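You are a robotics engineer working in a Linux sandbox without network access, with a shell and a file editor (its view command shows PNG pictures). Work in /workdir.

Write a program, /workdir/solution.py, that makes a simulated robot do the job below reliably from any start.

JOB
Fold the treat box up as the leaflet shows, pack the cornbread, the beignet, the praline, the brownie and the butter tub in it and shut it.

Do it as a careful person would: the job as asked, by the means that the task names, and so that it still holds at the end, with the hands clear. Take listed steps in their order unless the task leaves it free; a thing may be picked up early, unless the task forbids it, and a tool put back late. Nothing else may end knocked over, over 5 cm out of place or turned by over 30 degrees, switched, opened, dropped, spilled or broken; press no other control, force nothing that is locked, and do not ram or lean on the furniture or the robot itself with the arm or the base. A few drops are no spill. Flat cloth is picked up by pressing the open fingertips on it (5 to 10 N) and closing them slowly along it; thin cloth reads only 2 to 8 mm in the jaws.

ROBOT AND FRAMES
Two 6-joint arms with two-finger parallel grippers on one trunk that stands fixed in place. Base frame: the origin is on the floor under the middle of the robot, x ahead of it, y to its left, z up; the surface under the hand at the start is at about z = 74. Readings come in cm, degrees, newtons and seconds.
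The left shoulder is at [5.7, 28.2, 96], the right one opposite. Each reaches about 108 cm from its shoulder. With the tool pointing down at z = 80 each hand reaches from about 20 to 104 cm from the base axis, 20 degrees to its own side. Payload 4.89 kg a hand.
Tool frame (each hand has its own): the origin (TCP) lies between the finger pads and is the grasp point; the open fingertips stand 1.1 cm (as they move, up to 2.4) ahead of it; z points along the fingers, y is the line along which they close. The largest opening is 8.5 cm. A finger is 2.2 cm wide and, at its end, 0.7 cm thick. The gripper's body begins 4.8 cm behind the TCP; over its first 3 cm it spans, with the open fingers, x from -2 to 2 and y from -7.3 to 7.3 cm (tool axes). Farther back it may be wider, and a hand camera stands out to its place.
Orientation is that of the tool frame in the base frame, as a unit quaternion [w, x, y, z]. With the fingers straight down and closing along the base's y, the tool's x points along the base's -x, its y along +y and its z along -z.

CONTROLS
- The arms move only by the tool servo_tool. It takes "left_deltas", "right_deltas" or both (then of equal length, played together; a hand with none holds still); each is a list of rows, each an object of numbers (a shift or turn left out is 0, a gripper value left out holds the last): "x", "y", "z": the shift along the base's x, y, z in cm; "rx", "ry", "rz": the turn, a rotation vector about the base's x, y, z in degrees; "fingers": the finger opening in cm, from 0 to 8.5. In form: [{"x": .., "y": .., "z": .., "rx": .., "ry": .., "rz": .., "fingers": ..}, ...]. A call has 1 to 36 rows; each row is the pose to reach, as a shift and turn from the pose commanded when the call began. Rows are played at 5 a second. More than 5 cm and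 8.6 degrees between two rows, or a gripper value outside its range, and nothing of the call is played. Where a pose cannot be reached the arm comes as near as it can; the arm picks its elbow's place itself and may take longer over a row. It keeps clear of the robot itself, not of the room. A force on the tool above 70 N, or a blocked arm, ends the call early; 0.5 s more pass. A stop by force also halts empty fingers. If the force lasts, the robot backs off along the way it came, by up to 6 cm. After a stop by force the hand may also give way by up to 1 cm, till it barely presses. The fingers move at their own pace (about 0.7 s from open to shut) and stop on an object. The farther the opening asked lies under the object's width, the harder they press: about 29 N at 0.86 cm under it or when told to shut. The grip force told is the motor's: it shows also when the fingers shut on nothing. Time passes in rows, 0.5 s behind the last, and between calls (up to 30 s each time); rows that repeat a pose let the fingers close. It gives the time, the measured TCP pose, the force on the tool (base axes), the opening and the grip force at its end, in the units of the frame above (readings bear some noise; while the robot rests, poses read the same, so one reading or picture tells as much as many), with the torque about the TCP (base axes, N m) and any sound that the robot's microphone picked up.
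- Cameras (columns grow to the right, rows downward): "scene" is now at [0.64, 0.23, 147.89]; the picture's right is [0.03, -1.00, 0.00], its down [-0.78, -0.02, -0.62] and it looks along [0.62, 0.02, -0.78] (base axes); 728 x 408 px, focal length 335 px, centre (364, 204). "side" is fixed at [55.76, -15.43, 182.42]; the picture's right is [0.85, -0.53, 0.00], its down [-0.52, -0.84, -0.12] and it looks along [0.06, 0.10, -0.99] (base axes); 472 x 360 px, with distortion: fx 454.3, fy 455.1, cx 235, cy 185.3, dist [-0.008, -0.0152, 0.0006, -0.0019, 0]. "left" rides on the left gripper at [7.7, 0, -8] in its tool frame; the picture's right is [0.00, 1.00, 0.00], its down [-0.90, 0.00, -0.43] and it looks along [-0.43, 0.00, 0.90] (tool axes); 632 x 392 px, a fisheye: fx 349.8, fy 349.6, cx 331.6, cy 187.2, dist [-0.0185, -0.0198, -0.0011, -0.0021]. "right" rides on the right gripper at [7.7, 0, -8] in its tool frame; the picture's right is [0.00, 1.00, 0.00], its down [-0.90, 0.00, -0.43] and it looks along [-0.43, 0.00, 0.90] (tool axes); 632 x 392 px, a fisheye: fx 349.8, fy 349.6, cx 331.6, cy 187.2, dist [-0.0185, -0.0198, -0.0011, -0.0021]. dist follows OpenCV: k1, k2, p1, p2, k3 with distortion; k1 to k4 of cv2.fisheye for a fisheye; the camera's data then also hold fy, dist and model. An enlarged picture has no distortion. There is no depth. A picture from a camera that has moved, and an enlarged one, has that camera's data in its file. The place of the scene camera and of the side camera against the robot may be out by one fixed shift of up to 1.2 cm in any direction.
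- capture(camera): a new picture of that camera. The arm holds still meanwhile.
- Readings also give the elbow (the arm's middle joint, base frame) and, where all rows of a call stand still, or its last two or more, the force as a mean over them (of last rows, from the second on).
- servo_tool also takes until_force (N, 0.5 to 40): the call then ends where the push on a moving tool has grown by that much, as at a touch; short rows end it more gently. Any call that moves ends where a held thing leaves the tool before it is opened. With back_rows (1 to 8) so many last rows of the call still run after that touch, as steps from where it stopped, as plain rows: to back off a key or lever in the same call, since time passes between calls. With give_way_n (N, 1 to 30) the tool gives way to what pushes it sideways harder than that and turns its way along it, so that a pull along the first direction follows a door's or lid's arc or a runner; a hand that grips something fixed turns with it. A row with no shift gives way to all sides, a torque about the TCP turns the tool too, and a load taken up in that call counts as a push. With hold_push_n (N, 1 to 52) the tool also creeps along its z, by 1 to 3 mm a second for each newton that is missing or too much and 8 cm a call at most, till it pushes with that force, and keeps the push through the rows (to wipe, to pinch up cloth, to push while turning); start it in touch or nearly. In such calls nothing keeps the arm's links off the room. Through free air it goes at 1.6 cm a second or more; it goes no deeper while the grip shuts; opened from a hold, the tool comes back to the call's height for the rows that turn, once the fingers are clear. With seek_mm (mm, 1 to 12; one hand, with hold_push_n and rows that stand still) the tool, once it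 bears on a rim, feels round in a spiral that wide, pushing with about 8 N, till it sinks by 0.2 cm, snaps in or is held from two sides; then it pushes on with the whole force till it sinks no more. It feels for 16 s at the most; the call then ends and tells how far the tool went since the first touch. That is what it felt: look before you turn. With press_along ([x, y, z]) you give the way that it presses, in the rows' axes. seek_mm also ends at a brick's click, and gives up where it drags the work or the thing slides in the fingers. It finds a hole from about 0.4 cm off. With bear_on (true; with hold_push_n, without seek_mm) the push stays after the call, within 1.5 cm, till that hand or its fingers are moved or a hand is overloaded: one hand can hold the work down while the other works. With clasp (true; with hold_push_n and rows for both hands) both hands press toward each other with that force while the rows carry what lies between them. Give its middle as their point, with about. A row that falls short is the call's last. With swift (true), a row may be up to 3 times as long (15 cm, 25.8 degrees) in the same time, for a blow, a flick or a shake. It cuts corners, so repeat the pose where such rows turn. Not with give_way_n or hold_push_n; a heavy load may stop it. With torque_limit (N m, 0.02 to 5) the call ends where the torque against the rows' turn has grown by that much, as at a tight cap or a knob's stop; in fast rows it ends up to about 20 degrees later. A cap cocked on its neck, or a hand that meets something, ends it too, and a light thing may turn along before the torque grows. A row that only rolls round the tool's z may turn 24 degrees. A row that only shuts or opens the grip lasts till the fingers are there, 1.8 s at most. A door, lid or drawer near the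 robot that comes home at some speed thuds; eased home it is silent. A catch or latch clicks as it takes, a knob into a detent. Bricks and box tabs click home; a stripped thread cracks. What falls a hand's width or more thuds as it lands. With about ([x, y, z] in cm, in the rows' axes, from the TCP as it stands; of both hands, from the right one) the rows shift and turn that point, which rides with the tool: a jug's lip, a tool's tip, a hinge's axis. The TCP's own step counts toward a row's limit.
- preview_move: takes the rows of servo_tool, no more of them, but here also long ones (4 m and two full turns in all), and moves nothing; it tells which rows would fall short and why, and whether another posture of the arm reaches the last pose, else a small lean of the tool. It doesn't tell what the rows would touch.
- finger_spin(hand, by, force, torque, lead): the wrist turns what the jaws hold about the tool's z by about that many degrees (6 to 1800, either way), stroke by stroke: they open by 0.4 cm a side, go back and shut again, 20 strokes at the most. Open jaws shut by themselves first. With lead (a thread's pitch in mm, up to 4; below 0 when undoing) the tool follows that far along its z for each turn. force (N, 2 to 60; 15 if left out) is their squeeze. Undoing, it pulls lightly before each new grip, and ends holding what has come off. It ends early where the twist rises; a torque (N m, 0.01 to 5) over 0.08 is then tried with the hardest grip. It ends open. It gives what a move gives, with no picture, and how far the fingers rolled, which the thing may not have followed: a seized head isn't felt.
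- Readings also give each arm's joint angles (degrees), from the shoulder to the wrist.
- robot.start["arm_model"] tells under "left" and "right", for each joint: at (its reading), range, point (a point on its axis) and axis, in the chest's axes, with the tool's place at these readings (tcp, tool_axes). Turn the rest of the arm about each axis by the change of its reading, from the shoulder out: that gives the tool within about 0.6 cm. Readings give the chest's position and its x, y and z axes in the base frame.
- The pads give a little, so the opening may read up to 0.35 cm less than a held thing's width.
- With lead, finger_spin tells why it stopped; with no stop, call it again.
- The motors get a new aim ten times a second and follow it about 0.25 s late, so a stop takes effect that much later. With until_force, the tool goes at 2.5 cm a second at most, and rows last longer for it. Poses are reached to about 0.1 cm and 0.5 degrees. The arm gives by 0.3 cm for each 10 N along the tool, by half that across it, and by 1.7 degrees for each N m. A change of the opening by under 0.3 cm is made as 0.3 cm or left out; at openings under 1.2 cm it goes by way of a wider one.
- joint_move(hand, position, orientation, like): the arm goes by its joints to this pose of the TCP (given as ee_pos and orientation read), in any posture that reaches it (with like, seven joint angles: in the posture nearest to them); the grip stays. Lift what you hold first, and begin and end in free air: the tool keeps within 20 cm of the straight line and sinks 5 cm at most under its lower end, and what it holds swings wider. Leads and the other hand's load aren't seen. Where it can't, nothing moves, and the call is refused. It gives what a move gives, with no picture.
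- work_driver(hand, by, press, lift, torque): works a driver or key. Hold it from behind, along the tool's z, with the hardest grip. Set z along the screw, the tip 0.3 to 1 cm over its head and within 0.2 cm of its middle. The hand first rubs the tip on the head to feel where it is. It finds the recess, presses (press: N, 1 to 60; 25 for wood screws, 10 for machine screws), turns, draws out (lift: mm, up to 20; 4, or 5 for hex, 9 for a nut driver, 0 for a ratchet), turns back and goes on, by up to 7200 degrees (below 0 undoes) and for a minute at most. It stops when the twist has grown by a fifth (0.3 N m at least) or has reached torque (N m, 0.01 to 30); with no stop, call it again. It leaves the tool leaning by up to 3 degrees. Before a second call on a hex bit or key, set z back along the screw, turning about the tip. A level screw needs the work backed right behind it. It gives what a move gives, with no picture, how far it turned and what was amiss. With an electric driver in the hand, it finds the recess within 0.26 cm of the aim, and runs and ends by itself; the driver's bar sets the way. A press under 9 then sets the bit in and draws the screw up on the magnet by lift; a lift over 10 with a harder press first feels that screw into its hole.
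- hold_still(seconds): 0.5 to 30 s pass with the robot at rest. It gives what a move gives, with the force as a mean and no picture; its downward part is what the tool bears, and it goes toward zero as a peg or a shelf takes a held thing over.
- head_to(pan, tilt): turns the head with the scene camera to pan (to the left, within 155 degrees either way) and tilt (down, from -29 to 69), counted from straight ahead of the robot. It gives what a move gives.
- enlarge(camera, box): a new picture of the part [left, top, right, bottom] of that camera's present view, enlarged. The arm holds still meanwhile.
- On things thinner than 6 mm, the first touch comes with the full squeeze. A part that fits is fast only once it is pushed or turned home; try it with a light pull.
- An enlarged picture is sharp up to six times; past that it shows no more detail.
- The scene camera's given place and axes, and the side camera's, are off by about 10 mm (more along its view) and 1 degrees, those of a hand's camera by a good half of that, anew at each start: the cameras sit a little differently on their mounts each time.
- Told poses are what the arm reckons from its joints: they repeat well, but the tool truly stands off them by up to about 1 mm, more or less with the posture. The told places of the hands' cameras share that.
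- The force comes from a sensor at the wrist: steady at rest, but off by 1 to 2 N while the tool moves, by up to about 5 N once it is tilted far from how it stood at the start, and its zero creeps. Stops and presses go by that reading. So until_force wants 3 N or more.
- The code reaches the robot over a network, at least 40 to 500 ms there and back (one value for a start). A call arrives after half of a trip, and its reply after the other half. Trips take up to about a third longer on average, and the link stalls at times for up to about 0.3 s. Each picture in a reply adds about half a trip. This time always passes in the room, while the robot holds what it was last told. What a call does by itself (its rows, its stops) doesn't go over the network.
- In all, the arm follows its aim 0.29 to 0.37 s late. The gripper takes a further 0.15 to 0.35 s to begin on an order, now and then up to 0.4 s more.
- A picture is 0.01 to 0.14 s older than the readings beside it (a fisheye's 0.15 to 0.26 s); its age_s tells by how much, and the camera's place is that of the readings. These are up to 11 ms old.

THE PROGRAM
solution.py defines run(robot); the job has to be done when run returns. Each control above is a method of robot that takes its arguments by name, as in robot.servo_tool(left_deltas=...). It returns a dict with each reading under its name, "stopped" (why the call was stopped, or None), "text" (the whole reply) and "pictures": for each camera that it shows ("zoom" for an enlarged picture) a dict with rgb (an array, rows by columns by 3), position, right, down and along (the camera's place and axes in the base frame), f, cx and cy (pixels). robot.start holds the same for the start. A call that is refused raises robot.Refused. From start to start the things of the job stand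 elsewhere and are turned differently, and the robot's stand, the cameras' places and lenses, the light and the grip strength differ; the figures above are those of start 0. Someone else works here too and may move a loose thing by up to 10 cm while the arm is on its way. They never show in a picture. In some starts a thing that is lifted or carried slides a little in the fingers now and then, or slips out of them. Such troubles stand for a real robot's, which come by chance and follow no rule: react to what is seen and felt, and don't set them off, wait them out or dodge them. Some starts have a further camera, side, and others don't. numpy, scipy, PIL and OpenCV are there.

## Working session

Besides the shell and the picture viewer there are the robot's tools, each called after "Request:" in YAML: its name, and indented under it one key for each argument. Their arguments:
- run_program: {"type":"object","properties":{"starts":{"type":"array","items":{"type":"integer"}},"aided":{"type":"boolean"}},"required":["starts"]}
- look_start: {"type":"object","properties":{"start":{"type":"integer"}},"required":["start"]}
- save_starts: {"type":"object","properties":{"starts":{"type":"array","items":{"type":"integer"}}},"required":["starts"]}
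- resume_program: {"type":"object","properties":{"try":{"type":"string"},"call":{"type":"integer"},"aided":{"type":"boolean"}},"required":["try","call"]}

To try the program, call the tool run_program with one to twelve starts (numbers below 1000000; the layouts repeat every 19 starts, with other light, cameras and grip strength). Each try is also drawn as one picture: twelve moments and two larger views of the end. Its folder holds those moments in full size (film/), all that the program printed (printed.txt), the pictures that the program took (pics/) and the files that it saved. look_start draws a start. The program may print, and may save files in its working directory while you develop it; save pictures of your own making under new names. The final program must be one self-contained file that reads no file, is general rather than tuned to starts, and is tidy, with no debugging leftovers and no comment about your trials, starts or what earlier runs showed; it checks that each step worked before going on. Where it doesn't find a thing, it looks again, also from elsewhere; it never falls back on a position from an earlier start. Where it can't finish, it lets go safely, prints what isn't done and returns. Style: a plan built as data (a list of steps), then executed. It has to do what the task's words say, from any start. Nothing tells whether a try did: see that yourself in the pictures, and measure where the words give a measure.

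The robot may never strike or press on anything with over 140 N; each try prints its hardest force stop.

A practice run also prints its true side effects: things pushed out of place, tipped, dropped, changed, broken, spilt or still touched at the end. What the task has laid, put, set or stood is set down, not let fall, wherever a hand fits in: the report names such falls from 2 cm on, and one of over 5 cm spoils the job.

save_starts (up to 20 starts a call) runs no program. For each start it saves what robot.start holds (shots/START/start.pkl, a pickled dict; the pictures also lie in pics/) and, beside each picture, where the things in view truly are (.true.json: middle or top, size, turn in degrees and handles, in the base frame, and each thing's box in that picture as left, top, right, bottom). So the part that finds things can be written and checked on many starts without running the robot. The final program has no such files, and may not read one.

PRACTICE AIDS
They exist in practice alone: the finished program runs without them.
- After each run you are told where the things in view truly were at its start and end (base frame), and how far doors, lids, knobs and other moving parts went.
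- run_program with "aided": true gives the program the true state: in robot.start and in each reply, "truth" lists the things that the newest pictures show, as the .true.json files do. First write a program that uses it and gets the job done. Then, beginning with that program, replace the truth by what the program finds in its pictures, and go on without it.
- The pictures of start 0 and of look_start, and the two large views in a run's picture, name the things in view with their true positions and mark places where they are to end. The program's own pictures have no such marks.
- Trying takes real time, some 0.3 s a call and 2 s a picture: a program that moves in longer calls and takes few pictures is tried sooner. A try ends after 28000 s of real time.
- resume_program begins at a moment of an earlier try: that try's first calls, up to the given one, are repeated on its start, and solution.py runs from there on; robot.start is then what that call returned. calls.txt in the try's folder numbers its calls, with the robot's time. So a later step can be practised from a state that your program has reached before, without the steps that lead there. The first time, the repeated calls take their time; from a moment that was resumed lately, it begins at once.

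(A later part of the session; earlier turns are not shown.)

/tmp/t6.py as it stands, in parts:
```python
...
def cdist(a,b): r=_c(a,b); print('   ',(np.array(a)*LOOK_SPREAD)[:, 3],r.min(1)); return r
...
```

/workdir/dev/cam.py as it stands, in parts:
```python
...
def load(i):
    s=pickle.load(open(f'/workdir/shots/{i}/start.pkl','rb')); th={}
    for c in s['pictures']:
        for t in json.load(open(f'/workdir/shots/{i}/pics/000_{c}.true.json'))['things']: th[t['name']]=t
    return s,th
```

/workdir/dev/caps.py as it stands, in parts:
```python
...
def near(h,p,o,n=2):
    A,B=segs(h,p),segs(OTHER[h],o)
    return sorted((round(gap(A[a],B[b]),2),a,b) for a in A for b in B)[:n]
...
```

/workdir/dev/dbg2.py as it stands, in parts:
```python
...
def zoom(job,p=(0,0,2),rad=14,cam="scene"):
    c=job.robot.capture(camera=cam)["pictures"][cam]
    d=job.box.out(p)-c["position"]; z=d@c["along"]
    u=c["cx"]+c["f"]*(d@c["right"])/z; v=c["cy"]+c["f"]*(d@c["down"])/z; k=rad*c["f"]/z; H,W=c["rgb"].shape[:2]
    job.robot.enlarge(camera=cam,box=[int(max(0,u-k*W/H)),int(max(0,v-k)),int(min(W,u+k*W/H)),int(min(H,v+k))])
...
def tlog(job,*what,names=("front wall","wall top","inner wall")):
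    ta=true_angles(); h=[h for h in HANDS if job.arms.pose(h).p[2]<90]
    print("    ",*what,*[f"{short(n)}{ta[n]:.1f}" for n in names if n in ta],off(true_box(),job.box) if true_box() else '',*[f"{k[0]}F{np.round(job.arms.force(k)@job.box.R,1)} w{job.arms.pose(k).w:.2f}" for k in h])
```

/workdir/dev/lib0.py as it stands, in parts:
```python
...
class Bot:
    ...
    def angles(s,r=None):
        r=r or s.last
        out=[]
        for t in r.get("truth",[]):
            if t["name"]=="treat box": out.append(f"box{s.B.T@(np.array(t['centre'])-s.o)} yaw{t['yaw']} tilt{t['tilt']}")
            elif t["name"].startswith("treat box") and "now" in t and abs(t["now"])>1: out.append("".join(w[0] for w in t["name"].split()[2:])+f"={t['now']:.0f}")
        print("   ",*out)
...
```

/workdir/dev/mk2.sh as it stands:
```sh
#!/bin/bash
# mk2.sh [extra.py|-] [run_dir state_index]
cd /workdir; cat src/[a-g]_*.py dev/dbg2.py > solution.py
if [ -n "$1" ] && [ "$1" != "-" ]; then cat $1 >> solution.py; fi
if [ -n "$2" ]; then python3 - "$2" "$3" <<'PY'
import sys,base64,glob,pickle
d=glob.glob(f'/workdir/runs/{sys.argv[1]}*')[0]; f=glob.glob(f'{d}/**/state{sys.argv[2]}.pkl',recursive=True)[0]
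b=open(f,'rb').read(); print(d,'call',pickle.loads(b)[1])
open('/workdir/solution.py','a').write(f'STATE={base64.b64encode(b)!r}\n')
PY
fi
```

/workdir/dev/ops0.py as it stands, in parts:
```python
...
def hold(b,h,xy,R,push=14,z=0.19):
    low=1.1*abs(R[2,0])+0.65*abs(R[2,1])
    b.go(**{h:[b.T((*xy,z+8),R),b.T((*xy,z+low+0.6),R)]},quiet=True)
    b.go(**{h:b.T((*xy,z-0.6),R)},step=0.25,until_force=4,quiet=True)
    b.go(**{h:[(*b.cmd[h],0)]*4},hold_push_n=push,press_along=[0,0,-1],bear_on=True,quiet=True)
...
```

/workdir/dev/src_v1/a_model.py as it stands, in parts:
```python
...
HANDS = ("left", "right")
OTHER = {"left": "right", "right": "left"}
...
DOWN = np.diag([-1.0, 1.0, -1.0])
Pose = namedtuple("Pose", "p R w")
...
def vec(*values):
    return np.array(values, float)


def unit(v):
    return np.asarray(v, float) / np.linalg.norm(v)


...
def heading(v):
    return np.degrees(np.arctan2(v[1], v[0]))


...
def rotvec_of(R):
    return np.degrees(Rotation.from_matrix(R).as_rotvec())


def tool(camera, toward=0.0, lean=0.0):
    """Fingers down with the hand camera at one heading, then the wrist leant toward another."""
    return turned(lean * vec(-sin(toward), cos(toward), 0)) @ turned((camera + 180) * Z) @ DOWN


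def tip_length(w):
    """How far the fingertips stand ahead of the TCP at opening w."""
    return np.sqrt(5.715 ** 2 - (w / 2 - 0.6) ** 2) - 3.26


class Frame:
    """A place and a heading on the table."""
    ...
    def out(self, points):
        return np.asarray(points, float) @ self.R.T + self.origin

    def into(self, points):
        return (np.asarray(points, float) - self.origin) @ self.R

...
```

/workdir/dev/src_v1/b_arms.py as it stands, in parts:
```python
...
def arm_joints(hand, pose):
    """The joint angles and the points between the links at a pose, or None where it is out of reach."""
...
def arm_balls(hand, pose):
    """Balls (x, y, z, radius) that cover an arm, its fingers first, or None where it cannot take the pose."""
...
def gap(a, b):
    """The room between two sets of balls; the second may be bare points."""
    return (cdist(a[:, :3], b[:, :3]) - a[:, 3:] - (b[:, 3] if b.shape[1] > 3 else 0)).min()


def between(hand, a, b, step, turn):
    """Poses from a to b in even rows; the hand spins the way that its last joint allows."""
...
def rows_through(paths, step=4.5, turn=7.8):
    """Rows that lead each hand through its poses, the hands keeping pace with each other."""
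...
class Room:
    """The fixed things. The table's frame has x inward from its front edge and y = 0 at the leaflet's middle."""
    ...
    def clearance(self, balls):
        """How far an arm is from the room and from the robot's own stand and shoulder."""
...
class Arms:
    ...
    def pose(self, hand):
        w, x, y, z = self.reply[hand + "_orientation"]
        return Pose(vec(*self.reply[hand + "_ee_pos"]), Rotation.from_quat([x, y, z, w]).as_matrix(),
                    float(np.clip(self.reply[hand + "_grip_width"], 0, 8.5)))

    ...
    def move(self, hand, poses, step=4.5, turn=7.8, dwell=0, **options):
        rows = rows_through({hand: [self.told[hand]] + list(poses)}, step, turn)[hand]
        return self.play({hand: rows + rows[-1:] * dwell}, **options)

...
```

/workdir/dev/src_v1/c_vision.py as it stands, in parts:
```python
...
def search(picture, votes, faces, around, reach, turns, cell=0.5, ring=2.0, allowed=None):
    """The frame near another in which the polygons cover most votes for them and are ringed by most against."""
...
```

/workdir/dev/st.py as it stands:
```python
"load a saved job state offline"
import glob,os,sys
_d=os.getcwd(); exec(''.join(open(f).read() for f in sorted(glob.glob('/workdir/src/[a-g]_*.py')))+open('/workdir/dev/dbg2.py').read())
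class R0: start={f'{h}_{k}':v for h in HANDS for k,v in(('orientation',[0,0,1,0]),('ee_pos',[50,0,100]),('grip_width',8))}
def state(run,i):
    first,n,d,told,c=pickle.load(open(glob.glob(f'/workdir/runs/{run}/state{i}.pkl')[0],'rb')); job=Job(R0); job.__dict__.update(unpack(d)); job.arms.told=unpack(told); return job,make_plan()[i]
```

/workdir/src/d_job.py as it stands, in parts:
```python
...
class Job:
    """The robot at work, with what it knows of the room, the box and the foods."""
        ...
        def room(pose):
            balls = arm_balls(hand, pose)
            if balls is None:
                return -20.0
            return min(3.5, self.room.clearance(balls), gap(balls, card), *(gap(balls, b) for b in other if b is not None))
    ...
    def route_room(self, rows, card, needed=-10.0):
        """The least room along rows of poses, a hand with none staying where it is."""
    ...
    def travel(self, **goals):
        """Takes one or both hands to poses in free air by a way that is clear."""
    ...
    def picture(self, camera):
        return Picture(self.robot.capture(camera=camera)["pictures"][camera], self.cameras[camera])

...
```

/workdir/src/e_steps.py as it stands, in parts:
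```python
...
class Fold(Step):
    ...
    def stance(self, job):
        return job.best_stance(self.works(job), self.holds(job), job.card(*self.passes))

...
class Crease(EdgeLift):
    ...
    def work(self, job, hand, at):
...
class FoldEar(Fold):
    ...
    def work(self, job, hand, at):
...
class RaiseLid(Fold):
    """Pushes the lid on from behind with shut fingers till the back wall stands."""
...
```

```bash
cd /workdir; cat > /tmp/c.py <<'E'
__name__='x'; exec(open('/workdir/dev/caps.py').read())
for run in ('055_start3','055_start12','055_start16','055_start10'):
    job,step=state(run,4); s=step.stance(job); h=s.hand; o=s.hold.poses[1]
    print(run,h,round(s.room,2),'box',job.box.origin[:2].round(0),round(job.box.yaw), 'holder q',arm_joints(OTHER[h],o)[0].round(0))
    for P,n in zip(s.work.poses,['up','down',*range(10,161,25),'bes']):
        print('  ',n,round(gap(arm_balls(h,P),arm_balls(OTHER[h],o)),1),near(h,P,o,3),near(h,P,s.hold.poses[0],1))
E
python3 /tmp/c.py | sed 's/np.float64//g'; grep -n "meet" runs/055_start3/printed.txt | head -3; cat dev/p1.py
```

```text
055_start3 left 1.77 box [ 36. -21.] -8 holder q [  11.   20.  128.  124.   82. -163.]
   up 3.1 [((3.18), 'w3', 'w2'), ((3.38), 'fl', 'w2'), ((3.82), 'w2', 'w2')] [((2.31), 'w3', 'w2')]
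   down 2.2 [((2.39), 'w3', 'w2'), ((2.58), 'w2', 'w2'), ((3.52), 'w1', 'w2')] [((3.79), 'w3', 'w2')]
   10 2.4 [((2.74), 'w3', 'w2'), ((2.78), 'w2', 'w2'), ((3.65), 'w1', 'w2')] [((3.96), 'w3', 'w2')]
   35 2.7 [((3.15), 'w2', 'w2'), ((3.15), 'w3', 'w2'), ((3.68), 'w1', 'w2')] [((4.44), 'w3', 'w2')]
   60 3.1 [((3.45), 'w3', 'w2'), ((3.49), 'w2', 'w2'), ((3.55), 'w1', 'w2')] [((3.69), 'link', 'knuck')]
   85 2.9 [((3.27), 'w1', 'w2'), ((3.63), 'w3', 'w2'), ((3.66), 'fore', 'w2')] [((4.04), 'back', 'link')]
   110 2.5 [((2.9), 'w1', 'w2'), ((3.29), 'fore', 'w2'), ((3.7), 'w3', 'w2')] [((3.24), 'back', 'link')]
   135 2.1 [((2.51), 'w1', 'w2'), ((2.9), 'fore', 'w2'), ((3.7), 'w3', 'w2')] [((4.04), 'back', 'knuck')]
   160 1.8 [((2.16), 'w1', 'w2'), ((2.58), 'fore', 'w2'), ((3.43), 'w1', 'w1')] [((3.85), 'w1', 'w2')]
   bes 1.8 [((2.04), 'w3', 'upper'), ((3.03), 'w2', 'upper'), ((4.44), 'cam', 'ucap')] [((4.24), 'w3', 'upper')]
055_start12 left 1.38 box [ 37. -23.] -8 holder q [   8.   20.  128.  123.   83. -165.]
   up 3.2 [((3.3), 'w3', 'w2'), ((3.53), 'fl', 'w2'), ((3.57), 'w1', 'w2')] [((2.41), 'w3', 'w2')]
   down 2.3 [((2.48), 'w3', 'w2'), ((2.7), 'w2', 'w2'), ((3.14), 'w1', 'w2')] [((3.9), 'w3', 'w2')]
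   10 2.5 [((2.83), 'w3', 'w2'), ((2.89), 'w2', 'w2'), ((3.28), 'w1', 'w2')] [((4.06), 'w3', 'w2')]
   35 2.9 [((3.25), 'w2', 'w2'), ((3.25), 'w3', 'w2'), ((3.31), 'w1', 'w2')] [((4.55), 'w3', 'w2')]
   60 2.8 [((3.17), 'w1', 'w2'), ((3.57), 'fore', 'w2'), ((3.57), 'w3', 'w2')] [((3.69), 'link', 'knuck')]
   85 2.5 [((2.9), 'w1', 'w2'), ((3.27), 'fore', 'w2'), ((3.76), 'w3', 'w2')] [((4.04), 'back', 'link')]
   110 2.1 [((2.52), 'w1', 'w2'), ((2.9), 'fore', 'w2'), ((3.72), 'w1', 'w1')] [((3.24), 'back', 'link')]
   135 1.7 [((2.12), 'w1', 'w2'), ((2.51), 'fore', 'w2'), ((3.39), 'w1', 'w1')] [((4.04), 'back', 'knuck')]
   160 1.4 [((1.77), 'w1', 'w2'), ((2.18), 'fore', 'w2'), ((3.1), 'w1', 'w1')] [((3.55), 'w1', 'w2')]
   bes 1.6 [((1.84), 'w3', 'upper'), ((2.72), 'w2', 'upper'), ((4.23), 'cam', 'ucap')] [((4.05), 'w3', 'upper')]
055_start16 left 2.0 box [ 38. -22.] -14 holder q [   7.   20.  127.  124.   81. -161.]
   up 3.0 [((3.07), 'w3', 'w2'), ((3.25), 'fl', 'w2'), ((3.78), 'w2', 'w2')] [((2.24), 'w3', 'w2')]
   down 2.1 [((2.32), 'w3', 'w2'), ((2.49), 'w2', 'w2'), ((4.22), 'w3', 'w1')] [((3.7), 'w3', 'w2')]
   10 2.3 [((2.67), 'w3', 'w2'), ((2.7), 'w2', 'w2'), ((4.53), 'w2', 'w1')] [((3.87), 'w3', 'w2')]
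   35 2.7 [((3.07), 'w2', 'w2'), ((3.07), 'w3', 'w2'), ((4.53), 'fl', 'w2')] [((4.36), 'w3', 'w2')]
   60 3.0 [((3.35), 'w3', 'w2'), ((3.4), 'w2', 'w2'), ((4.38), 'fl', 'w2')] [((3.69), 'link', 'knuck')]
   85 3.3 [((3.52), 'w3', 'w2'), ((3.65), 'w2', 'w2'), ((4.27), 'fl', 'w2')] [((4.04), 'back', 'link')]
   110 3.4 [((3.58), 'w3', 'w2'), ((3.78), 'w2', 'w2'), ((4.21), 'fl', 'w2')] [((3.24), 'back', 'link')]
   135 3.4 [((3.57), 'w3', 'w2'), ((3.75), 'w2', 'w2'), ((4.06), 'back', 'back')] [((4.04), 'back', 'knuck')]
   160 3.2 [((3.48), 'w3', 'w2'), ((3.59), 'w2', 'w2'), ((3.94), 'w1', 'w2')] [((4.17), 'link', 'knuck')]
   bes 2.4 [((2.67), 'w3', 'upper'), ((3.63), 'w2', 'upper'), ((5.17), 'cam', 'ucap')] [((4.84), 'w3', 'upper')]
   stance -0.0 left cam80 lean12@80 hold [3. 2.] cam-150 lean38@30
055_start10 left -0.0 box [ 38. -28.] -3 holder q [ 11.  30. 112. 105. 100. -12.]
   up 0.9 [((1.71), 'w1', 'w2'), ((3.5), 'fore', 'w2'), ((3.51), 'w3', 'fore')] [((1.13), 'w1', 'w2')]
   down 0.0 [((0.88), 'w1', 'w2'), ((2.47), 'w1', 'w1'), ((2.74), 'fore', 'w2')] [((2.8), 'w1', 'cam')]
   10 0.2 [((1.09), 'w1', 'w2'), ((2.67), 'w1', 'w1'), ((2.95), 'fore', 'w2')] [((2.88), 'w1', 'cam')]
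   35 0.5 [((1.32), 'w1', 'w2'), ((2.9), 'w1', 'w1'), ((3.21), 'fore', 'w2')] [((2.83), 'w1', 'cam')]
   60 0.6 [((1.43), 'w1', 'w2'), ((3.05), 'w1', 'w1'), ((3.36), 'fore', 'w2')] [((2.9), 'w1', 'cam')]
   85 0.5 [((1.42), 'w1', 'w2'), ((3.11), 'w1', 'w1'), ((3.4), 'fore', 'w2')] [((3.08), 'w1', 'cam')]
   110 0.4 [((1.3), 'w1', 'w2'), ((3.09), 'w1', 'w1'), ((3.32), 'fore', 'w2')] [((3.35), 'w1', 'cam')]
   135 0.2 [((1.13), 'w1', 'w2'), ((3.0), 'w1', 'w1'), ((3.18), 'fore', 'w2')] [((3.01), 'w1', 'w2')]
   160 0.0 [((0.92), 'w1', 'w2'), ((2.87), 'w1', 'w1'), ((2.98), 'fore', 'w2')] [((2.31), 'w1', 'w2')]
   bes -0.0 [((0.48), 'w2', 'upper'), ((1.25), 'w1', 'upper'), ((2.3), 'w3', 'upper')] [((2.21), 'w2', 'upper')]
11:   ! 94 ['left hand out of reach, approached as far as the arm can: row 34 (row 34: the arm would meet the other arm; sh']
13:   ! 96 ['left hand out of reach, approached as far as the arm can: row 3 (row 3: the arm would meet the other arm; shor']
16:   ! 110 ['left hand out of reach, approached as far as the arm can: row 36 (row 36: the arm would meet the other arm; sh']
def run(robot):
    job=Job(robot); A=job.arms; rng=np.random.default_rng(1); out=[]
    job.room=room=Room(Frame((49.9,20.5,74),0)); job.box=Frame((69,-23,74),0)
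    def sample(h,c):
        s=1 if h=="left" else -1
        return Pose(c+vec(rng.uniform(-10,10),s*rng.uniform(2,24),rng.uniform(84,92)),tool(rng.uniform(40,320),rng.uniform(0,360),rng.uniform(0,38)),rng.choice([0,2.4,5,8.5]))
    for it in range(22):
        still=HANDS[it%2]; h=OTHER[still]; s=1 if h=="left" else -1
        c=vec(rng.uniform(35,58),rng.uniform(-22,0),0)
        while 1:
            Q=sample(still,c); b=arm_balls(still,Q)
            if room.clearance(b)>4: break
        try: job.travel(**{still:Q,h:Pose(vec(40,55*s,108),DOWN,8.5)})
        except Trouble as e: print(e); continue
        n=0
        for _ in range(3000):
            P=sample(h,c); a=arm_balls(h,P)
            if room.clearance(a)<3 or not 7<gap(a,b)<9: continue
            D=cdist(a[:,:3],b[:,:3])-a[:,3:]-b[:,3]; i,j=np.unravel_index(D.argmin(),D.shape); u=unit(b[j,:3]-a[i,:3])
            at,_=between(h,A.told[h],P._replace(p=P.p+vec(0,s*14,3)),4,4)
            rows=[at(f) for f in (.25,.5,.75,1)]+[P._replace(p=P.p+u*k*.4) for k in range(32)]
            r=robot.preview_move(**{h+"_deltas":[dict(zip(("x","y","z","rx","ry","rz","fingers"),map(float,np.r_[p.p-A.told[h].p,rotvec_of(p.R@A.told[h].R.T),p.w]))) for p in rows]})
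            out.append((h,[tuple(p) for p in rows],tuple(A.pose(still)),r["text"])); n+=1
            if n==16: break
    pickle.dump(out,open("meet.pkl","wb"))
```

```bash
cd /workdir; cat /tmp/t7.py; f=$(ls runs/*/meet.pkl | tail -1); echo $f; python3 - $f <<'E'
import pickle,sys
d=pickle.load(open(sys.argv[1],'rb')); print(len(d)); 
for k in (0,5,20): print(d[k][3][:900]); print()
E
```

```text
exec(open('/workdir/dev/st.py').read()); import collections
D=pickle.load(open('runs/050_start5/meet.pkl','rb'))
print(collections.Counter(re.sub(r'[\d.]+(, [\d.]+)*','N',d[3])[6:100] for d in D if d).most_common(6))
def part(i): return "ffffffggwwbbcc"[i] if i<14 else ["up"]*8+["elb"]*3+["fore"]*12+["w1"]*4+["w2"]*4+["w3"]*4 and (["up"]*8+["elb"]*3+["fore"]*11+["P4"]+["w1"]*3+["P5"]*2+["w2"]*2+["W"]*2+["w3"]*3)[i-14]
S=[];G=collections.defaultdict(list)
for h,rows,Q,t in D:
    m=re.search(r'\(row (\d+): the arm would meet the other',t)
    if m and int(m.group(1))>5:
        k=int(m.group(1))-1; P=Pose(*rows[k]); P=P._replace(p=(P.p+rows[k-1][0])/2); a=arm_balls(h,P); b=arm_balls(OTHER[h],Pose(*Q))
        if a is None: continue
        E=cdist(a[:,:3],b[:,:3])-a[:,3:]-b[:,3]; i,j=np.unravel_index(E.argmin(),E.shape); G[tuple(sorted((part(i),part(j))))].append(E.min()); S.append((h,tuple(P),Q))
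for k,v in sorted(G.items()): print(k,len(v),np.percentile(v,(0,50,100)).round(1),end=' | ')
pickle.dump(S,open('/workdir/dev/meet.pkl','wb')); print(len(S),len(D))
runs/050_start5/meet.pkl
352
right hand would fall short: row 27, 28, 29, 30, 31, 32, 33, 34, 35, 36 (row 27: the arm would meet the other arm; short by 0.5 cm and 0.0 degrees; no clear posture reaches the last pose from here; it does with the tool turned by [15.0, -1.0, 3.0] degrees about the base axes)

right hand would fall short: row 22, 23, 24, 25, 26, 27, 28, 29, 30, 31, 32, 33, 34, 35, 36 (row 22: the arm would meet the other arm; short by 0.6 cm and 0.0 degrees; no clear posture reaches the last pose from here; it does with the tool turned by [9.0, 11.0, -5.0] degrees about the base axes)

every row is in reach
```

```bash
cd /workdir; cat > dev/p2.py <<'E'
def deltas(A,h,rows): return {h+"_deltas":[dict(zip(("x","y","z","rx","ry","rz","fingers"),map(float,np.r_[p.p-A.told[h].p,rotvec_of(p.R@A.told[h].R.T),p.w]))) for p in rows]}
def part(i): return "ffffffggwwbbcc"[i] if i<14 else (["up"]*8+["elb"]*4+["fore"]*11+["w1"]*5+["w2"]*5+["w3"]*6)[i-14]
def run(robot):
    import collections
    job=Job(robot); A=job.arms; rng=np.random.default_rng(2); out=[]; cnt=collections.Counter()
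    job.room=room=Room(Frame((20,20,74),0)); job.box=Frame((39,-22,74),0)
    def sample(h,c,wide=1):
        s=1 if h=="left" else -1
        return Pose(c+vec(rng.uniform(-12,12),s*rng.uniform(-12,20),rng.uniform(82,92)),tool(rng.uniform(0,360),rng.uniform(0,360),rng.uniform(0,38)),rng.choice([0,2.4,5,8.5]))
    for it in range(50):
        still=HANDS[it%2]; h=OTHER[still]; s=1 if h=="left" else -1
        c=vec(rng.uniform(33,48),rng.uniform(-30,-5),0)
        while 1:
            Q=sample(still,c); b=arm_balls(still,Q)
            if room.clearance(b)>4 and gap(b,arm_balls(h,Pose(vec(40,55*s,108),DOWN,8.5)))>6: break
        try: job.travel(**{still:Q,h:Pose(vec(40,55*s,108),DOWN,8.5)})
        except Trouble as e: print(str(e)[:50]); continue
        n=0; cands=[]
        for _ in range(2500):
            P=sample(h,c); a=arm_balls(h,P)
            if room.clearance(a)<3 or not 3.5<gap(a,b)<7: continue
            D=cdist(a[:,:3],b[:,:3])-a[:,3:]-b[:,3]; i,j=np.unravel_index(D.argmin(),D.shape); u=unit(b[j,:3]-a[i,:3])
            cands.append((tuple(sorted((part(i),part(j)))),P,u))
        while cands and n<22:
            k=min(range(len(cands)),key=lambda k:cnt[cands[k][0]]); key_,P,u=cands.pop(k)
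            rows=None
            for off in (vec(0,s*14,3),-u*12,vec(0,s*8,14)):
                at,_=between(h,A.told[h],P._replace(p=P.p+off),4,4)
                r=[at(f) for f in (.25,.5,.75,1)]+[P]
                if job.route_room(rows_through({h:[A.told[h]]+r}),vec(0,0,-50)[None],2.5)>=2.5: rows=r; break
            if not rows: continue
            rows+=[P._replace(p=P.p+u*k*.4) for k in range(1,28)]
            r=robot.preview_move(**deltas(A,h,rows)); cnt[key_]+=1
            out.append((h,[tuple(p) for p in rows],tuple(A.pose(still)),r["text"])); n+=1
    pickle.dump(out,open("meet.pkl","wb")); print(len(out))
E
dev/mk2.sh dev/p2.py
```

```text
(no output)
```

Request:
run_program:
  starts: [3]

```text
start 3: the program ran to its end; ended at 695 s after 1091 calls; force stops 0; side effects: none; picture: runs/056_start3/film.png
truly, at the start (base frame, cm): treat box middle [39.3, -21.7, 74.1], turned 175.0 degrees; cornbread middle [27.9, 25.5, 75.9], turned -90.0 degrees; treat box inside top [39.3, -21.8, 74.2], turned 175.0 degrees; beignet middle [26.6, 9.5, 76.0], turned -91.0 degrees; praline middle [35.7, 20.9, 75.7], turned -74.0 degrees; brownie middle [27.3, 17.5, 75.8], turned -100.0 degrees; butter tub middle [35.1, 12.9, 75.9], turned -94.0 degrees; box leaflet middle [51.9, 20.5, 87.3], turned -90.0 degrees; door lever middle [67.2, 66.1, 102.1], turned to -0.0 degrees (shut 0.0, open 40.0); treat box left side middle [50.6, -22.8, 74.1], turned to -0.0 degrees (shut 90.0, open 0.0); treat box left front ear middle [51.5, -12.7, 74.1], turned to -0.0 degrees (shut 90.0, open 0.0); treat box left back ear middle [49.6, -32.9, 74.1], turned to 0.0 degrees (shut 90.0, open 0.0); teal cutting board middle [31.3, 17.2, 74.4],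 turned -94.0 degrees; treat box front wall middle [40.3, -11.6, 74.1], turned to -0.0 degrees (shut 90.0, open 0.0); treat box wall top middle [40.6, -8.7, 74.1], turned to -0.0 degrees (shut 90.0, open 0.0); treat box left lid wing middle [47.7, -42.9, 74.1], turned to 0.0 degrees (shut 90.0, open 0.0)
truly, at the end (base frame, cm): treat box middle [39.3, -21.7, 74.1], turned 175.0 degrees; cornbread middle [27.9, 25.5, 75.9], turned -90.0 degrees; treat box inside top [39.3, -21.8, 74.2], turned 175.0 degrees; beignet middle [26.6, 9.5, 76.0], turned -91.0 degrees; praline middle [35.7, 20.9, 75.7], turned -74.0 degrees; brownie middle [27.3, 17.5, 75.8], turned -100.0 degrees; butter tub middle [35.1, 12.9, 75.9], turned -94.0 degrees; treat box front wall middle [40.3, -11.6, 74.1], turned to -0.0 degrees (shut 90.0, open 0.0); treat box left front ear middle [51.5, -12.7, 74.1], turned to -0.0 degrees (shut 90.0, open 0.0); treat box wall top middle [40.6, -8.7, 74.1], turned to -0.0 degrees (shut 90.0, open 0.0); treat box inner wall middle [40.9, -5.8, 74.1], turned to -0.0 degrees (shut 90.0, open 0.0); treat box left side middle [50.6, -22.8, 74.1], turned to -0.0 degrees (shut 90.0, open 0.0); treat box right front ear middle [29.1, -10.5, 74.1], turned to -0.0 degrees (shut 90.0, open 0.0); treat box right side middle [28.1, -20.6, 74.1], turned to -0.0 degrees (shut 90.0, open 0.0); treat box back wall middle [38.4, -31.8, 74.1], turned to -0.0 degrees (shut 90.0, open 0.0); treat box left back ear middle [49.6, -32.9, 74.1], turned to 0.0 degrees (shut 90.0, open 0.0)
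truly, parts that move: door lever turns from 0 (shut) to 40 (open) degrees: -0 at the start, -0 to -0 on the way, -0 at the end; treat box left side turns from 90 (shut) to 0 (open) degrees: -0 at the start, -0 to -0 on the way, -0 at the end; treat box left front ear turns from 90 (shut) to 0 (open) degrees: -0 at the start, -0 to -0 on the way, -0 at the end; treat box left back ear turns from 90 (shut) to 0 (open) degrees: 0 at the start, 0 to 0 on the way, 0 at the end; treat box front wall turns from 90 (shut) to 0 (open) degrees: -0 at the start, -0 to -0 on the way, -0 at the end; treat box wall top turns from 90 (shut) to 0 (open) degrees: -0 at the start, -0 to -0 on the way, -0 at the end; treat box left lid wing turns from 90 (shut) to 0 (open) degrees: 0 at the start, 0 to 0 on the way, 0 at the end; treat box back wall turns from 90 (shut) to 0 (open) degrees: -0 at the start, -0 to -0 on the way, -0 at the end
1041
```

```bash
cd /workdir; cat > /tmp/c.py <<'E'
__name__='x'; exec(open('/workdir/dev/caps.py').read()); import collections
D=pickle.load(open('runs/056_start3/meet.pkl','rb'))
print(collections.Counter(re.sub(r'[\d.]+(, [\d.]+)*','N',d[3])[6:90] for d in D if d).most_common(6))
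S=[];G=collections.defaultdict(list)
for h,rows,Q,t in D:
    m=re.search(r'\(row (\d+): the arm would meet the other arm; short by ([\d.]+) cm and ([\d.]+)',t)
    if m and int(m.group(1))>5:
        k=int(m.group(1))-1; P=Pose(*rows[k]); u=unit(rows[k][0]-rows[k-1][0]); s=float(m.group(2)); P=P._replace(p=P.p-s*u)
        if arm_joints(h,P) is None: continue
        g,a,b=near(h,P,Pose(*Q))[0]; G[tuple(sorted((a,b)))].append(g); S.append((h,tuple(P),Q,s))
for k,v in sorted(G.items(),key=lambda kv:-len(kv[1])):
    if len(v)>3: print(*k,len(v),np.percentile(v,(0,25,50,75,100)).round(1))
pickle.dump(S,open('/workdir/dev/meet2.pkl','wb')); print(len(S),len(D),np.percentile([s[3] for s in S],(0,25,50,75,100)))
E
python3 /tmp/c.py
```

```text
[('row is in reach', 397), ('hand would fall short: row N (row N: the arm would meet the other arm; short by N cm', 315), ('and would fall short: row N (row N: the arm would meet the other arm; short by N cm ', 275), ('and would fall short: row N (row N: joint N at its end (N is at the shoulder); short', 36), ('hand would fall short: row N (row N: joint N at its end (N is at the shoulder); shor', 18)]
w2 w3 40 [-0.4  0.   0.2  0.5  0.9]
back w2 37 [-0.2  0.   0.2  0.4  1. ]
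w3 w3 36 [0.1 0.2 0.4 0.6 0.9]
cam w2 33 [-1.5 -1.  -0.8 -0.6 -0.2]
w1 w2 29 [1.5 2.  2.4 2.7 3.3]
fl link 29 [-3.5 -2.8 -2.1  0.4  1. ]
back back 29 [-4.9 -4.  -3.3 -2.4 -1.1]
back fl 28 [-3.  -2.  -1.3 -0.8  0.1]
back link 26 [-4.5 -4.3 -3.9 -2.8 -0.8]
cam w1 22 [-0.2  0.2  0.6  1.2  2. ]
upper w3 20 [0.3 0.6 0.9 1.5 2.9]
cam ucap 19 [-0.6  0.4  0.8  1.8  2.4]
link w2 16 [0.1 0.5 0.8 1.3 1.5]
link link 14 [-3.7 -3.2 -2.6 -1.2 -1. ]
back knuck 14 [-4.2 -3.8 -3.1 -2.3 -0.3]
back w3 14 [-0.5 -0.4 -0.1  0.   0.2]
cam fing 13 [-3.5 -3.3 -2.2 -1.5  0.9]
fore w3 13 [0.7 0.9 1.7 1.9 2.9]
knuck link 12 [-3.7 -3.3 -2.2 -1.6 -0.7]
cam fl 12 [-5.3 -3.7 -3.  -1.6 -1. ]
fing link 12 [-2.8 -2.5 -2.2 -1.8 -1.5]
link w1 11 [1.6 2.2 2.6 2.9 3.1]
cam knuck 9 [-4.2 -4.  -3.6 -2.6 -2. ]
knuck knuck 9 [-3.7 -3.2 -2.6 -1.8 -1.6]
back fing 9 [-3.7 -3.4 -2.5 -1.9 -0.8]
back cam 8 [-5.2 -4.  -3.6 -3.1 -1. ]
cam w3 8 [-1.8 -1.  -0.8 -0.7 -0.5]
fl knuck 7 [-2.7 -0.9 -0.6 -0.3  0. ]
cam link 7 [-4.4 -3.7 -3.3 -2.9 -0.6]
link w3 7 [0.1 0.3 0.5 0.9 1.5]
cam cam 7 [-4.  -3.7 -3.1 -2.1 -1.5]
elb w3 5 [2.2 2.7 3.  3.  3.8]
back w1 5 [1.3 1.3 1.4 1.6 1.9]
fing knuck 5 [-3.  -1.8 -1.4 -1.3 -1.2]
590 1041 [0.3 0.4 0.5 0.6 0.7]
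```

```bash
cd /workdir; cat > /tmp/f.py <<'E'
__name__='x'; exec(open('/workdir/dev/caps.py').read()); import collections
S=pickle.load(open('/workdir/dev/meet2.pkl','rb'))
def frames(hand,pose):
    q,P=arm_joints(hand,pose); sh,el2,el,w1,w2,w3,fl=P
    a=unit(sh-vec(6,42 if hand=='left' else -42,96)); up=unit(el2-sh); fo=unit(w1-el); d2=unit(w3-w2); t=unit(fl-w3)
    return np.array([[sh,a,0*a],[sh,up,a],[el,a,0*a],[el,fo,a],[w1,a,0*a],[w2,d2,0*a],[w3,t,0*a]])
names=['ucap','upper','elb','fore','w1','w2','w3']
P0=vec((-10,2,0,6),(0,40,0,5),(2,14,0,5.5),(1,39,0,3.8),(-2,12,0,4),(-2,10,0,4),(-2,6,0,4))
data=[]
for h,p,Q,s in S:
    p,Q=Pose(*p),Pose(*Q); g,a,b=near(h,p,Q)[0]
    if a in names or b in names:
        A,B=arm_balls(h,p),arm_balls(OTHER[h],Q)
        if A is not None and B is not None: data.append((frames(h,p),frames(OTHER[h],Q),A[:14],B[:14]))
f=np.linspace(0,1,24)
def balls(F,P,H,dh):
    t=P[:,0,None]+f*(P[:,1]-P[:,0])[:,None]
    c=F[:,0,None]+t[...,None]*F[:,1,None]+(P[:,2,None]*F[:,2])[:,None]
    return np.vstack([np.c_[c.reshape(-1,3),np.repeat(P[:,3],24)],H+np.c_[np.zeros((14,3)),dh]])
grp=np.array([0]*6+[1,1,2,2,3,4,5,6])
def res(x,who=False):
    P=x[:28].reshape(7,4); dh=x[28:][grp]; out=[]; W=[]
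    for F,G,A,B in data:
        a,b=balls(F,P,A,dh),balls(G,P,B,dh); E=cdist(a[:,:3],b[:,:3])-a[:,3:]-b[:,3]; E[168:,168:]=99
        out.append(E.min())
        if who: i,j=np.unravel_index(E.argmin(),E.shape); n=lambda i:names[i//24] if i<168 else 'ffffffggwwBbcC'[i-168]; W.append(tuple(sorted((n(i),n(j)))))
    return (np.array(out),W) if who else np.r_[out,0.15*(x-x0)]
x0=np.r_[P0.ravel(),np.zeros(7)]
r=least_squares(res,x0,loss='soft_l1',f_scale=0.4,max_nfev=15,diff_step=None)
for n,p in zip(names,r.x[:28].reshape(7,4)): print(n,p.round(1))
print('hand',r.x[28:].round(1))
o,W=res(r.x,True); G=collections.defaultdict(list)
for g,w in zip(o,W): G[w].append(g)
for k,v in sorted(G.items(),key=lambda kv:-len(kv[1])):
    if len(v)>2: print(*k,len(v),np.percentile(v,(0,50,100)).round(1),end=' | ')
E
OMP_NUM_THREADS=1 python3 /tmp/f.py
```

```text
ucap [-9.6 -0.3  0.   8.8]
upper [-0.  39.4  0.1  5.2]
elb [ 2.  15.4  0.   7.1]
fore [ 1.  39.  -1.6  5.6]
w1 [-0.1  8.5  0.   6.6]
w2 [-3.1 10.2 -0.   3.9]
w3 [-3.3  6.6  0.   3.9]
hand [-0.   0.   0.8 -0.   0.1  0.  -0.8]
w2 w3 44 [-0.6 -0.1  0.2] | w1 w2 38 [-0.5 -0.1  0.5] | b w2 38 [-0.3  0.1  0.4] | C w2 34 [-0.6 -0.   0.4] | w3 w3 28 [-0.2  0.   0.3] | C ucap 20 [-0.7 -0.2  1.9] | upper w3 18 [-0.5 -0.   1.6] | C w1 16 [-0.4  0.1  0.6] | w w2 16 [-0.7  0.1  0.8] | b w3 13 [-0.5 -0.2  0.2] | w w1 12 [-0.5  0.2  0.6] | w2 w2 7 [-0.4  0.   0.1] | w w3 7 [-0.7 -0.3  0.7] | C fore 7 [-0.7  0.1  0.3] | ucap w 6 [-0.7 -0.3  0.8] | elb w3 5 [-0.4 -0.2  0.6] | C w3 5 [-0.9  0.1  0.2] | b ucap 4 [-1.  -0.1  0.3] | b w1 4 [-0.4 -0.2 -0.1] | ucap w3 3 [0.7 1.2 1.8] | fore w2 3 [0.  0.1 0.2] | fore w3 3 [-0.1  0.   0. ] | 
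```

```bash
cd /workdir; sed -n 366,380p runs/055_start3/calls.txt; cat > /tmp/c.py <<'E'
exec(open('/workdir/dev/st.py').read())
for run in ('055_start3','055_start14'):
    job,step=state(run,16); s=step.stance(job); h=s.hand
    print(run,h,s.room,{k:round(v) for k,v in job.angles.items()}, job.room.table.into(job.box.origin),job.box.yaw)
    for P in s.work.poses:
        R=job.box.R.T@P.R; tips=[job.box.into(P.p+P.R@vec(x,y,tip_length(0))) for x in(-1.1,1.1) for y in(-.7,.7)]
        print('  ',job.box.into(P.p).round(1),'cam',round(heading(R[:,0])),'lowest',round(min(t[2] for t in tips),2),arm_joints(h,P)[0].round(0))
E
python3 /tmp/c.py; ls runs/055_start3/film; ls runs/055_start3/pics | tail -22
```

```text
366 902.9 s hold_still
367 903.2 s capture
368 903.7 s capture
369 907.7 s servo_tool
370 911.2 s servo_tool
371 913.3 s servo_tool
372 915.2 s servo_tool
373 915.6 s capture
374 916.1 s capture
375 919.1 s servo_tool
376 921.3 s servo_tool
377 924.5 s servo_tool
378 925.9 s hold_still
379 926.2 s capture
380 926.7 s capture
055_start3 right 1.3691645006062474 {'back wall': 5, 'lid': 13, 'flap': 62, 'near wing': 102, 'far wing': 101, 'front wall': 88, 'wall top': 90, 'inner wall': 96, 'far front ear': 88, 'far side': 91, 'near front ear': 88, 'near side': 90, 'far back ear': 89, 'near back ear': 104} [ 17.09 -29.39   0.  ] -0.5550674518319862
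   [  0.  -35.8  12.1] cam -90 lowest 9.44 [ -50.   -9.  142.  110.   71. -144.]
   [  0.  -27.4   2.5] cam -90 lowest -0.13 [ -38.    8.  153.  142.   67. -132.]
   [ -0.  -22.3  10.9] cam -90 lowest 8.22 [ -29.  -12.  150.  122.   64. -123.]
   [  0.  -14.9  17.2] cam -90 lowest 14.52 [ -15.  -19.  145.  117.   61. -107.]
   [-0.  -4.6 17.1] cam -90 lowest 14.43 [  5. -10. 142. 135.  60. -84.]
   [ 0.  -1.4 14.6] cam -90 lowest 11.97 [ 10.  -2. 142. 146.  61. -77.]
055_start14 right 1.4786499752012479 {'back wall': 5, 'lid': 13, 'flap': 60, 'near wing': 101, 'far wing': 101, 'front wall': 90, 'wall top': 90, 'inner wall': 90, 'far front ear': 88, 'far side': 91, 'near front ear': 88, 'near side': 92, 'far back ear': 88, 'near back ear': 89} [ 17.1 -32.    0. ] -0.23038916454992367
   [  0.  -35.8  12.1] cam -90 lowest 9.44 [ -41.   -3.  138.  115.   68. -135.]
   [  0.  -27.4   2.5] cam -90 lowest -0.13 [ -29.   14.  147.  145.   64. -123.]
   [  0.  -22.3  10.9] cam -90 lowest 8.22 [ -21.   -3.  144.  130.   62. -114.]
   [  0.  -14.9  17.2] cam -90 lowest 14.52 [  -9.   -9.  139.  125.   60. -100.]
   [ 0.  -4.6 17.1] cam -90 lowest 14.43 [  8.  -1. 135. 139.  60. -80.]
   [-0.  -1.4 14.6] cam -90 lowest 11.97 [ 13.   5. 135. 147.  61. -75.]
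00_0s.png
01_33s.png
02_85s.png
03_115s.png
04_162s.png
05_232s.png
06_338s.png
07_472s.png
08_629s.png
09_738s.png
10_862s.png
11_942s.png
425_right.json
425_right.png
430_left.json
430_left.png
431_right.json
431_right.png
434_left.json
434_left.png
435_right.json
435_right.png
438_left.json
438_left.png
439_right.json
439_right.png
442_left.json
442_left.png
443_right.json
443_right.png
444_scene.json
444_scene.png
445_zoom.json
445_zoom.png
```

```bash
cd /workdir; cat > dev/x2.py <<'E'
_w=RaiseLid.work
def work(s,job,hand,at):
    A=job.arms; a,b=A.told[hand],at(8,12,4.5,1.5)
    for f in (.4,.6,.75,.85,.92,1):
        P=b._replace(p=a.p+f*(b.p-a.p))
        try: A.move(hand,[P],step=1,dwell=2)
        finally: tlog(job,f,'err',(A.pose(hand).p-P.p).round(2),A.reply[hand+'_joint angles'],names=('back wall','lid'))
    zoom(job,(0,-25,4),20); job.picture(hand)
    raise SystemExit
RaiseLid.work=work
def edit_plan(p): return p[:17]
E
dev/mk2.sh dev/x2.py 055_start3 16
```

```text
/workdir/runs/055_start3 call 368
```

Request:
resume_program:
  try: "055_start3"
  call: 368
  aided: true

```text
start 3: the program ran to its end; ended at 950 s after 31 calls; force stops 1, the hardest at 70 N; side effects: none; picture: runs/057_start3/film.png
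truly, at the start (base frame, cm): treat box middle [39.3, -21.7, 74.1], turned 175.0 degrees; cornbread middle [27.9, 25.5, 75.9], turned -90.0 degrees; treat box inside top [39.3, -21.8, 74.2], turned 175.0 degrees; beignet middle [26.6, 9.5, 76.0], turned -91.0 degrees; praline middle [35.7, 20.9, 75.7], turned -74.0 degrees; brownie middle [27.3, 17.5, 75.8], turned -100.0 degrees; butter tub middle [35.1, 12.9, 75.9], turned -94.0 degrees; box leaflet middle [51.9, 20.5, 87.3], turned -90.0 degrees; door lever middle [67.2, 66.1, 102.1], turned to -0.0 degrees (shut 0.0, open 40.0); treat box left side middle [50.6, -22.8, 74.1], turned to -0.0 degrees (shut 90.0, open 0.0); treat box left front ear middle [51.5, -12.7, 74.1], turned to -0.0 degrees (shut 90.0, open 0.0); treat box left back ear middle [49.6, -32.9, 74.1], turned to 0.0 degrees (shut 90.0, open 0.0); teal cutting board middle [31.3, 17.2, 74.4], turned -94.0 degrees; treat box front wall middle [40.3, -11.6, 74.1], turned to -0.0 degrees (shut 90.0, open 0.0); treat box wall top middle [40.6, -8.7, 74.1], turned to -0.0 degrees (shut 90.0, open 0.0); treat box left lid wing middle [47.7, -42.9, 74.1], turned to 0.0 degrees (shut 90.0, open 0.0)
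truly, at the end (base frame, cm): treat box middle [35.6, -7.9, 74.1], turned 171.0 degrees; cornbread middle [27.9, 25.5, 75.9], turned -90.0 degrees; treat box inside top [35.6, -8.0, 74.2], turned 171.0 degrees; beignet middle [26.6, 9.5, 76.0], turned -91.0 degrees; praline middle [35.7, 20.9, 75.7], turned -74.0 degrees; brownie middle [27.3, 17.5, 75.8], turned -100.0 degrees; butter tub middle [35.1, 12.9, 75.9], turned -94.0 degrees; treat box wall top middle [36.8, -0.7, 79.5], turned to 88.1 degrees (shut 90.0, open 0.0); treat box left front ear middle [42.3, -1.7, 76.7], turned to 89.6 degrees (shut 90.0, open 0.0); treat box inner wall middle [36.7, -1.0, 76.9], turned to 91.1 degrees (shut 90.0, open 0.0); treat box front wall middle [36.8, -0.5, 76.8], turned to 89.5 degrees (shut 90.0, open 0.0); treat box right lid wing middle [24.7, -25.9, 78.4], turned to 98.0 degrees (shut 90.0, open 0.0); treat box left side middle [44.0, -9.3, 76.8], turned to 91.3 degrees (shut 90.0, open 0.0); treat box left lid wing middle [40.3, -28.4, 78.4], turned to 99.4 degrees (shut 90.0, open 0.0); treat box lid flap middle [31.3, -34.7, 80.4], turned to 60.0 degrees (shut 90.0, open 0.0); treat box lid middle [32.5, -27.4, 76.3], turned to 12.1 degrees (shut 90.0, open 0.0)
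truly, parts that move: door lever turns from 0 (shut) to 40 (open) degrees: -0 at the start, -0 to -0 on the way, -0 at the end; treat box left side turns from 90 (shut) to 0 (open) degrees: -0 at the start, -0 to 159.2 on the way, 91.3 at the end; treat box left front ear turns from 90 (shut) to 0 (open) degrees: -0 at the start, -65.1 to 154.2 on the way, 89.6 at the end; treat box left back ear turns from 90 (shut) to 0 (open) degrees: 0 at the start, -65.1 to 153.9 on the way, 90.7 at the end; treat box front wall turns from 90 (shut) to 0 (open) degrees: -0 at the start, -0.9 to 90.5 on the way, 89.5 at the end; treat box wall top turns from 90 (shut) to 0 (open) degrees: -0 at the start, -0 to 102.7 on the way, 88.1 at the end; treat box left lid wing turns from 90 (shut) to 0 (open) degrees: 0 at the start, 0 to 168.7 on the way, 99.4 at the end; treat box lid turns from 90 (shut) to 0 (open) degrees: 0 at the start, -0.2 to 37.8 on the way, 12.1 at the end
16 fold up the back wall #368 t904
     0.4 err [-0.07 -0.01 -0.01] [-45.7, -4.3, 0.0, 147.5, 120.8, 69.6, -139.6] lid14.1 [0.1  0.07]+0.6 lF[-1.2  0.4 19.9] w2.39 rF[-0.2  0.1 -0.6] w0.00
     0.6 err [-0.09  0.02 -0.07] [-43.3, -0.8, 0.0, 149.7, 127.4, 68.7, -137.2] lid14.1 [0.1  0.07]+0.6 lF[-1.2  0.3 19.9] w2.39 rF[ 0.1  0.3 -0.5] w0.00
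     0.75 err [-0.04  0.02 -0.07] [-41.4, 2.4, 0.0, 151.2, 132.8, 68.0, -135.3] lid14.1 [0.1  0.07]+0.6 lF[-1.2  0.3 19.9] w2.39 rF[-0.2  0.5 -0.7] w0.00
     0.85 err [-0.05 -0.03 -0.04] [-40.2, 4.6, 0.0, 152.1, 136.4, 67.6, -134.1] lid14.1 [0.1  0.07]+0.6 lF[-1.1  0.3 19.8] w2.39 rF[-0.5  0.3 -0.4] w0.00
     0.92 err [-0.02 -0.02 -0.05] [-39.2, 6.5, 0.0, 152.6, 139.2, 67.2, -133.1] lid14.1 [0.1  0.07]+0.6 lF[-1.   0.3 19.8] w2.39 rF[ 0.  -0.1 -0.3] w0.00
   ! 380 ['stopped in row 4 (right hand): the force on the tool passed its limit at 70 N (the readings are from after the', 'stopped in row 4 (right hand): the force on the tool passed its limit at 70 N (the reading']
     1 err [-0.01 -0.14  0.07] [-38.3, 8.2, 0.0, 153.1, 141.6, 67.0, -132.2] lid13.8 [0.1  0.07]-0.4 lF[-1.1  0.1 18.8] w2.37 rF[-2.3 -1.8  8.8] w0.00
  a move ended early (stopped in row 4 (right hand): the force on the tool passed its limit at 70 N (the readings are from after the stop); the commanded pose is now the measured one)
   saw [-0.05 -0.08]-0.0 m0.97/660 bw4 lid10/12
   stance -20.0
  no room for both hands
   saw [-0.06 -0.1 ]-0.0 m0.99/659 bw5 lid10/12
   stance -20.0
  no room for both hands
   saw [-0.02 -0.1 ]-0.2 m1.00/670 bw5 lid10/12
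   stance -20.0
  no room for both hands
   saw [-0.06 -0.1 ]-0.1 m1.00/672 bw4 lid10/12
GAVE UP
```

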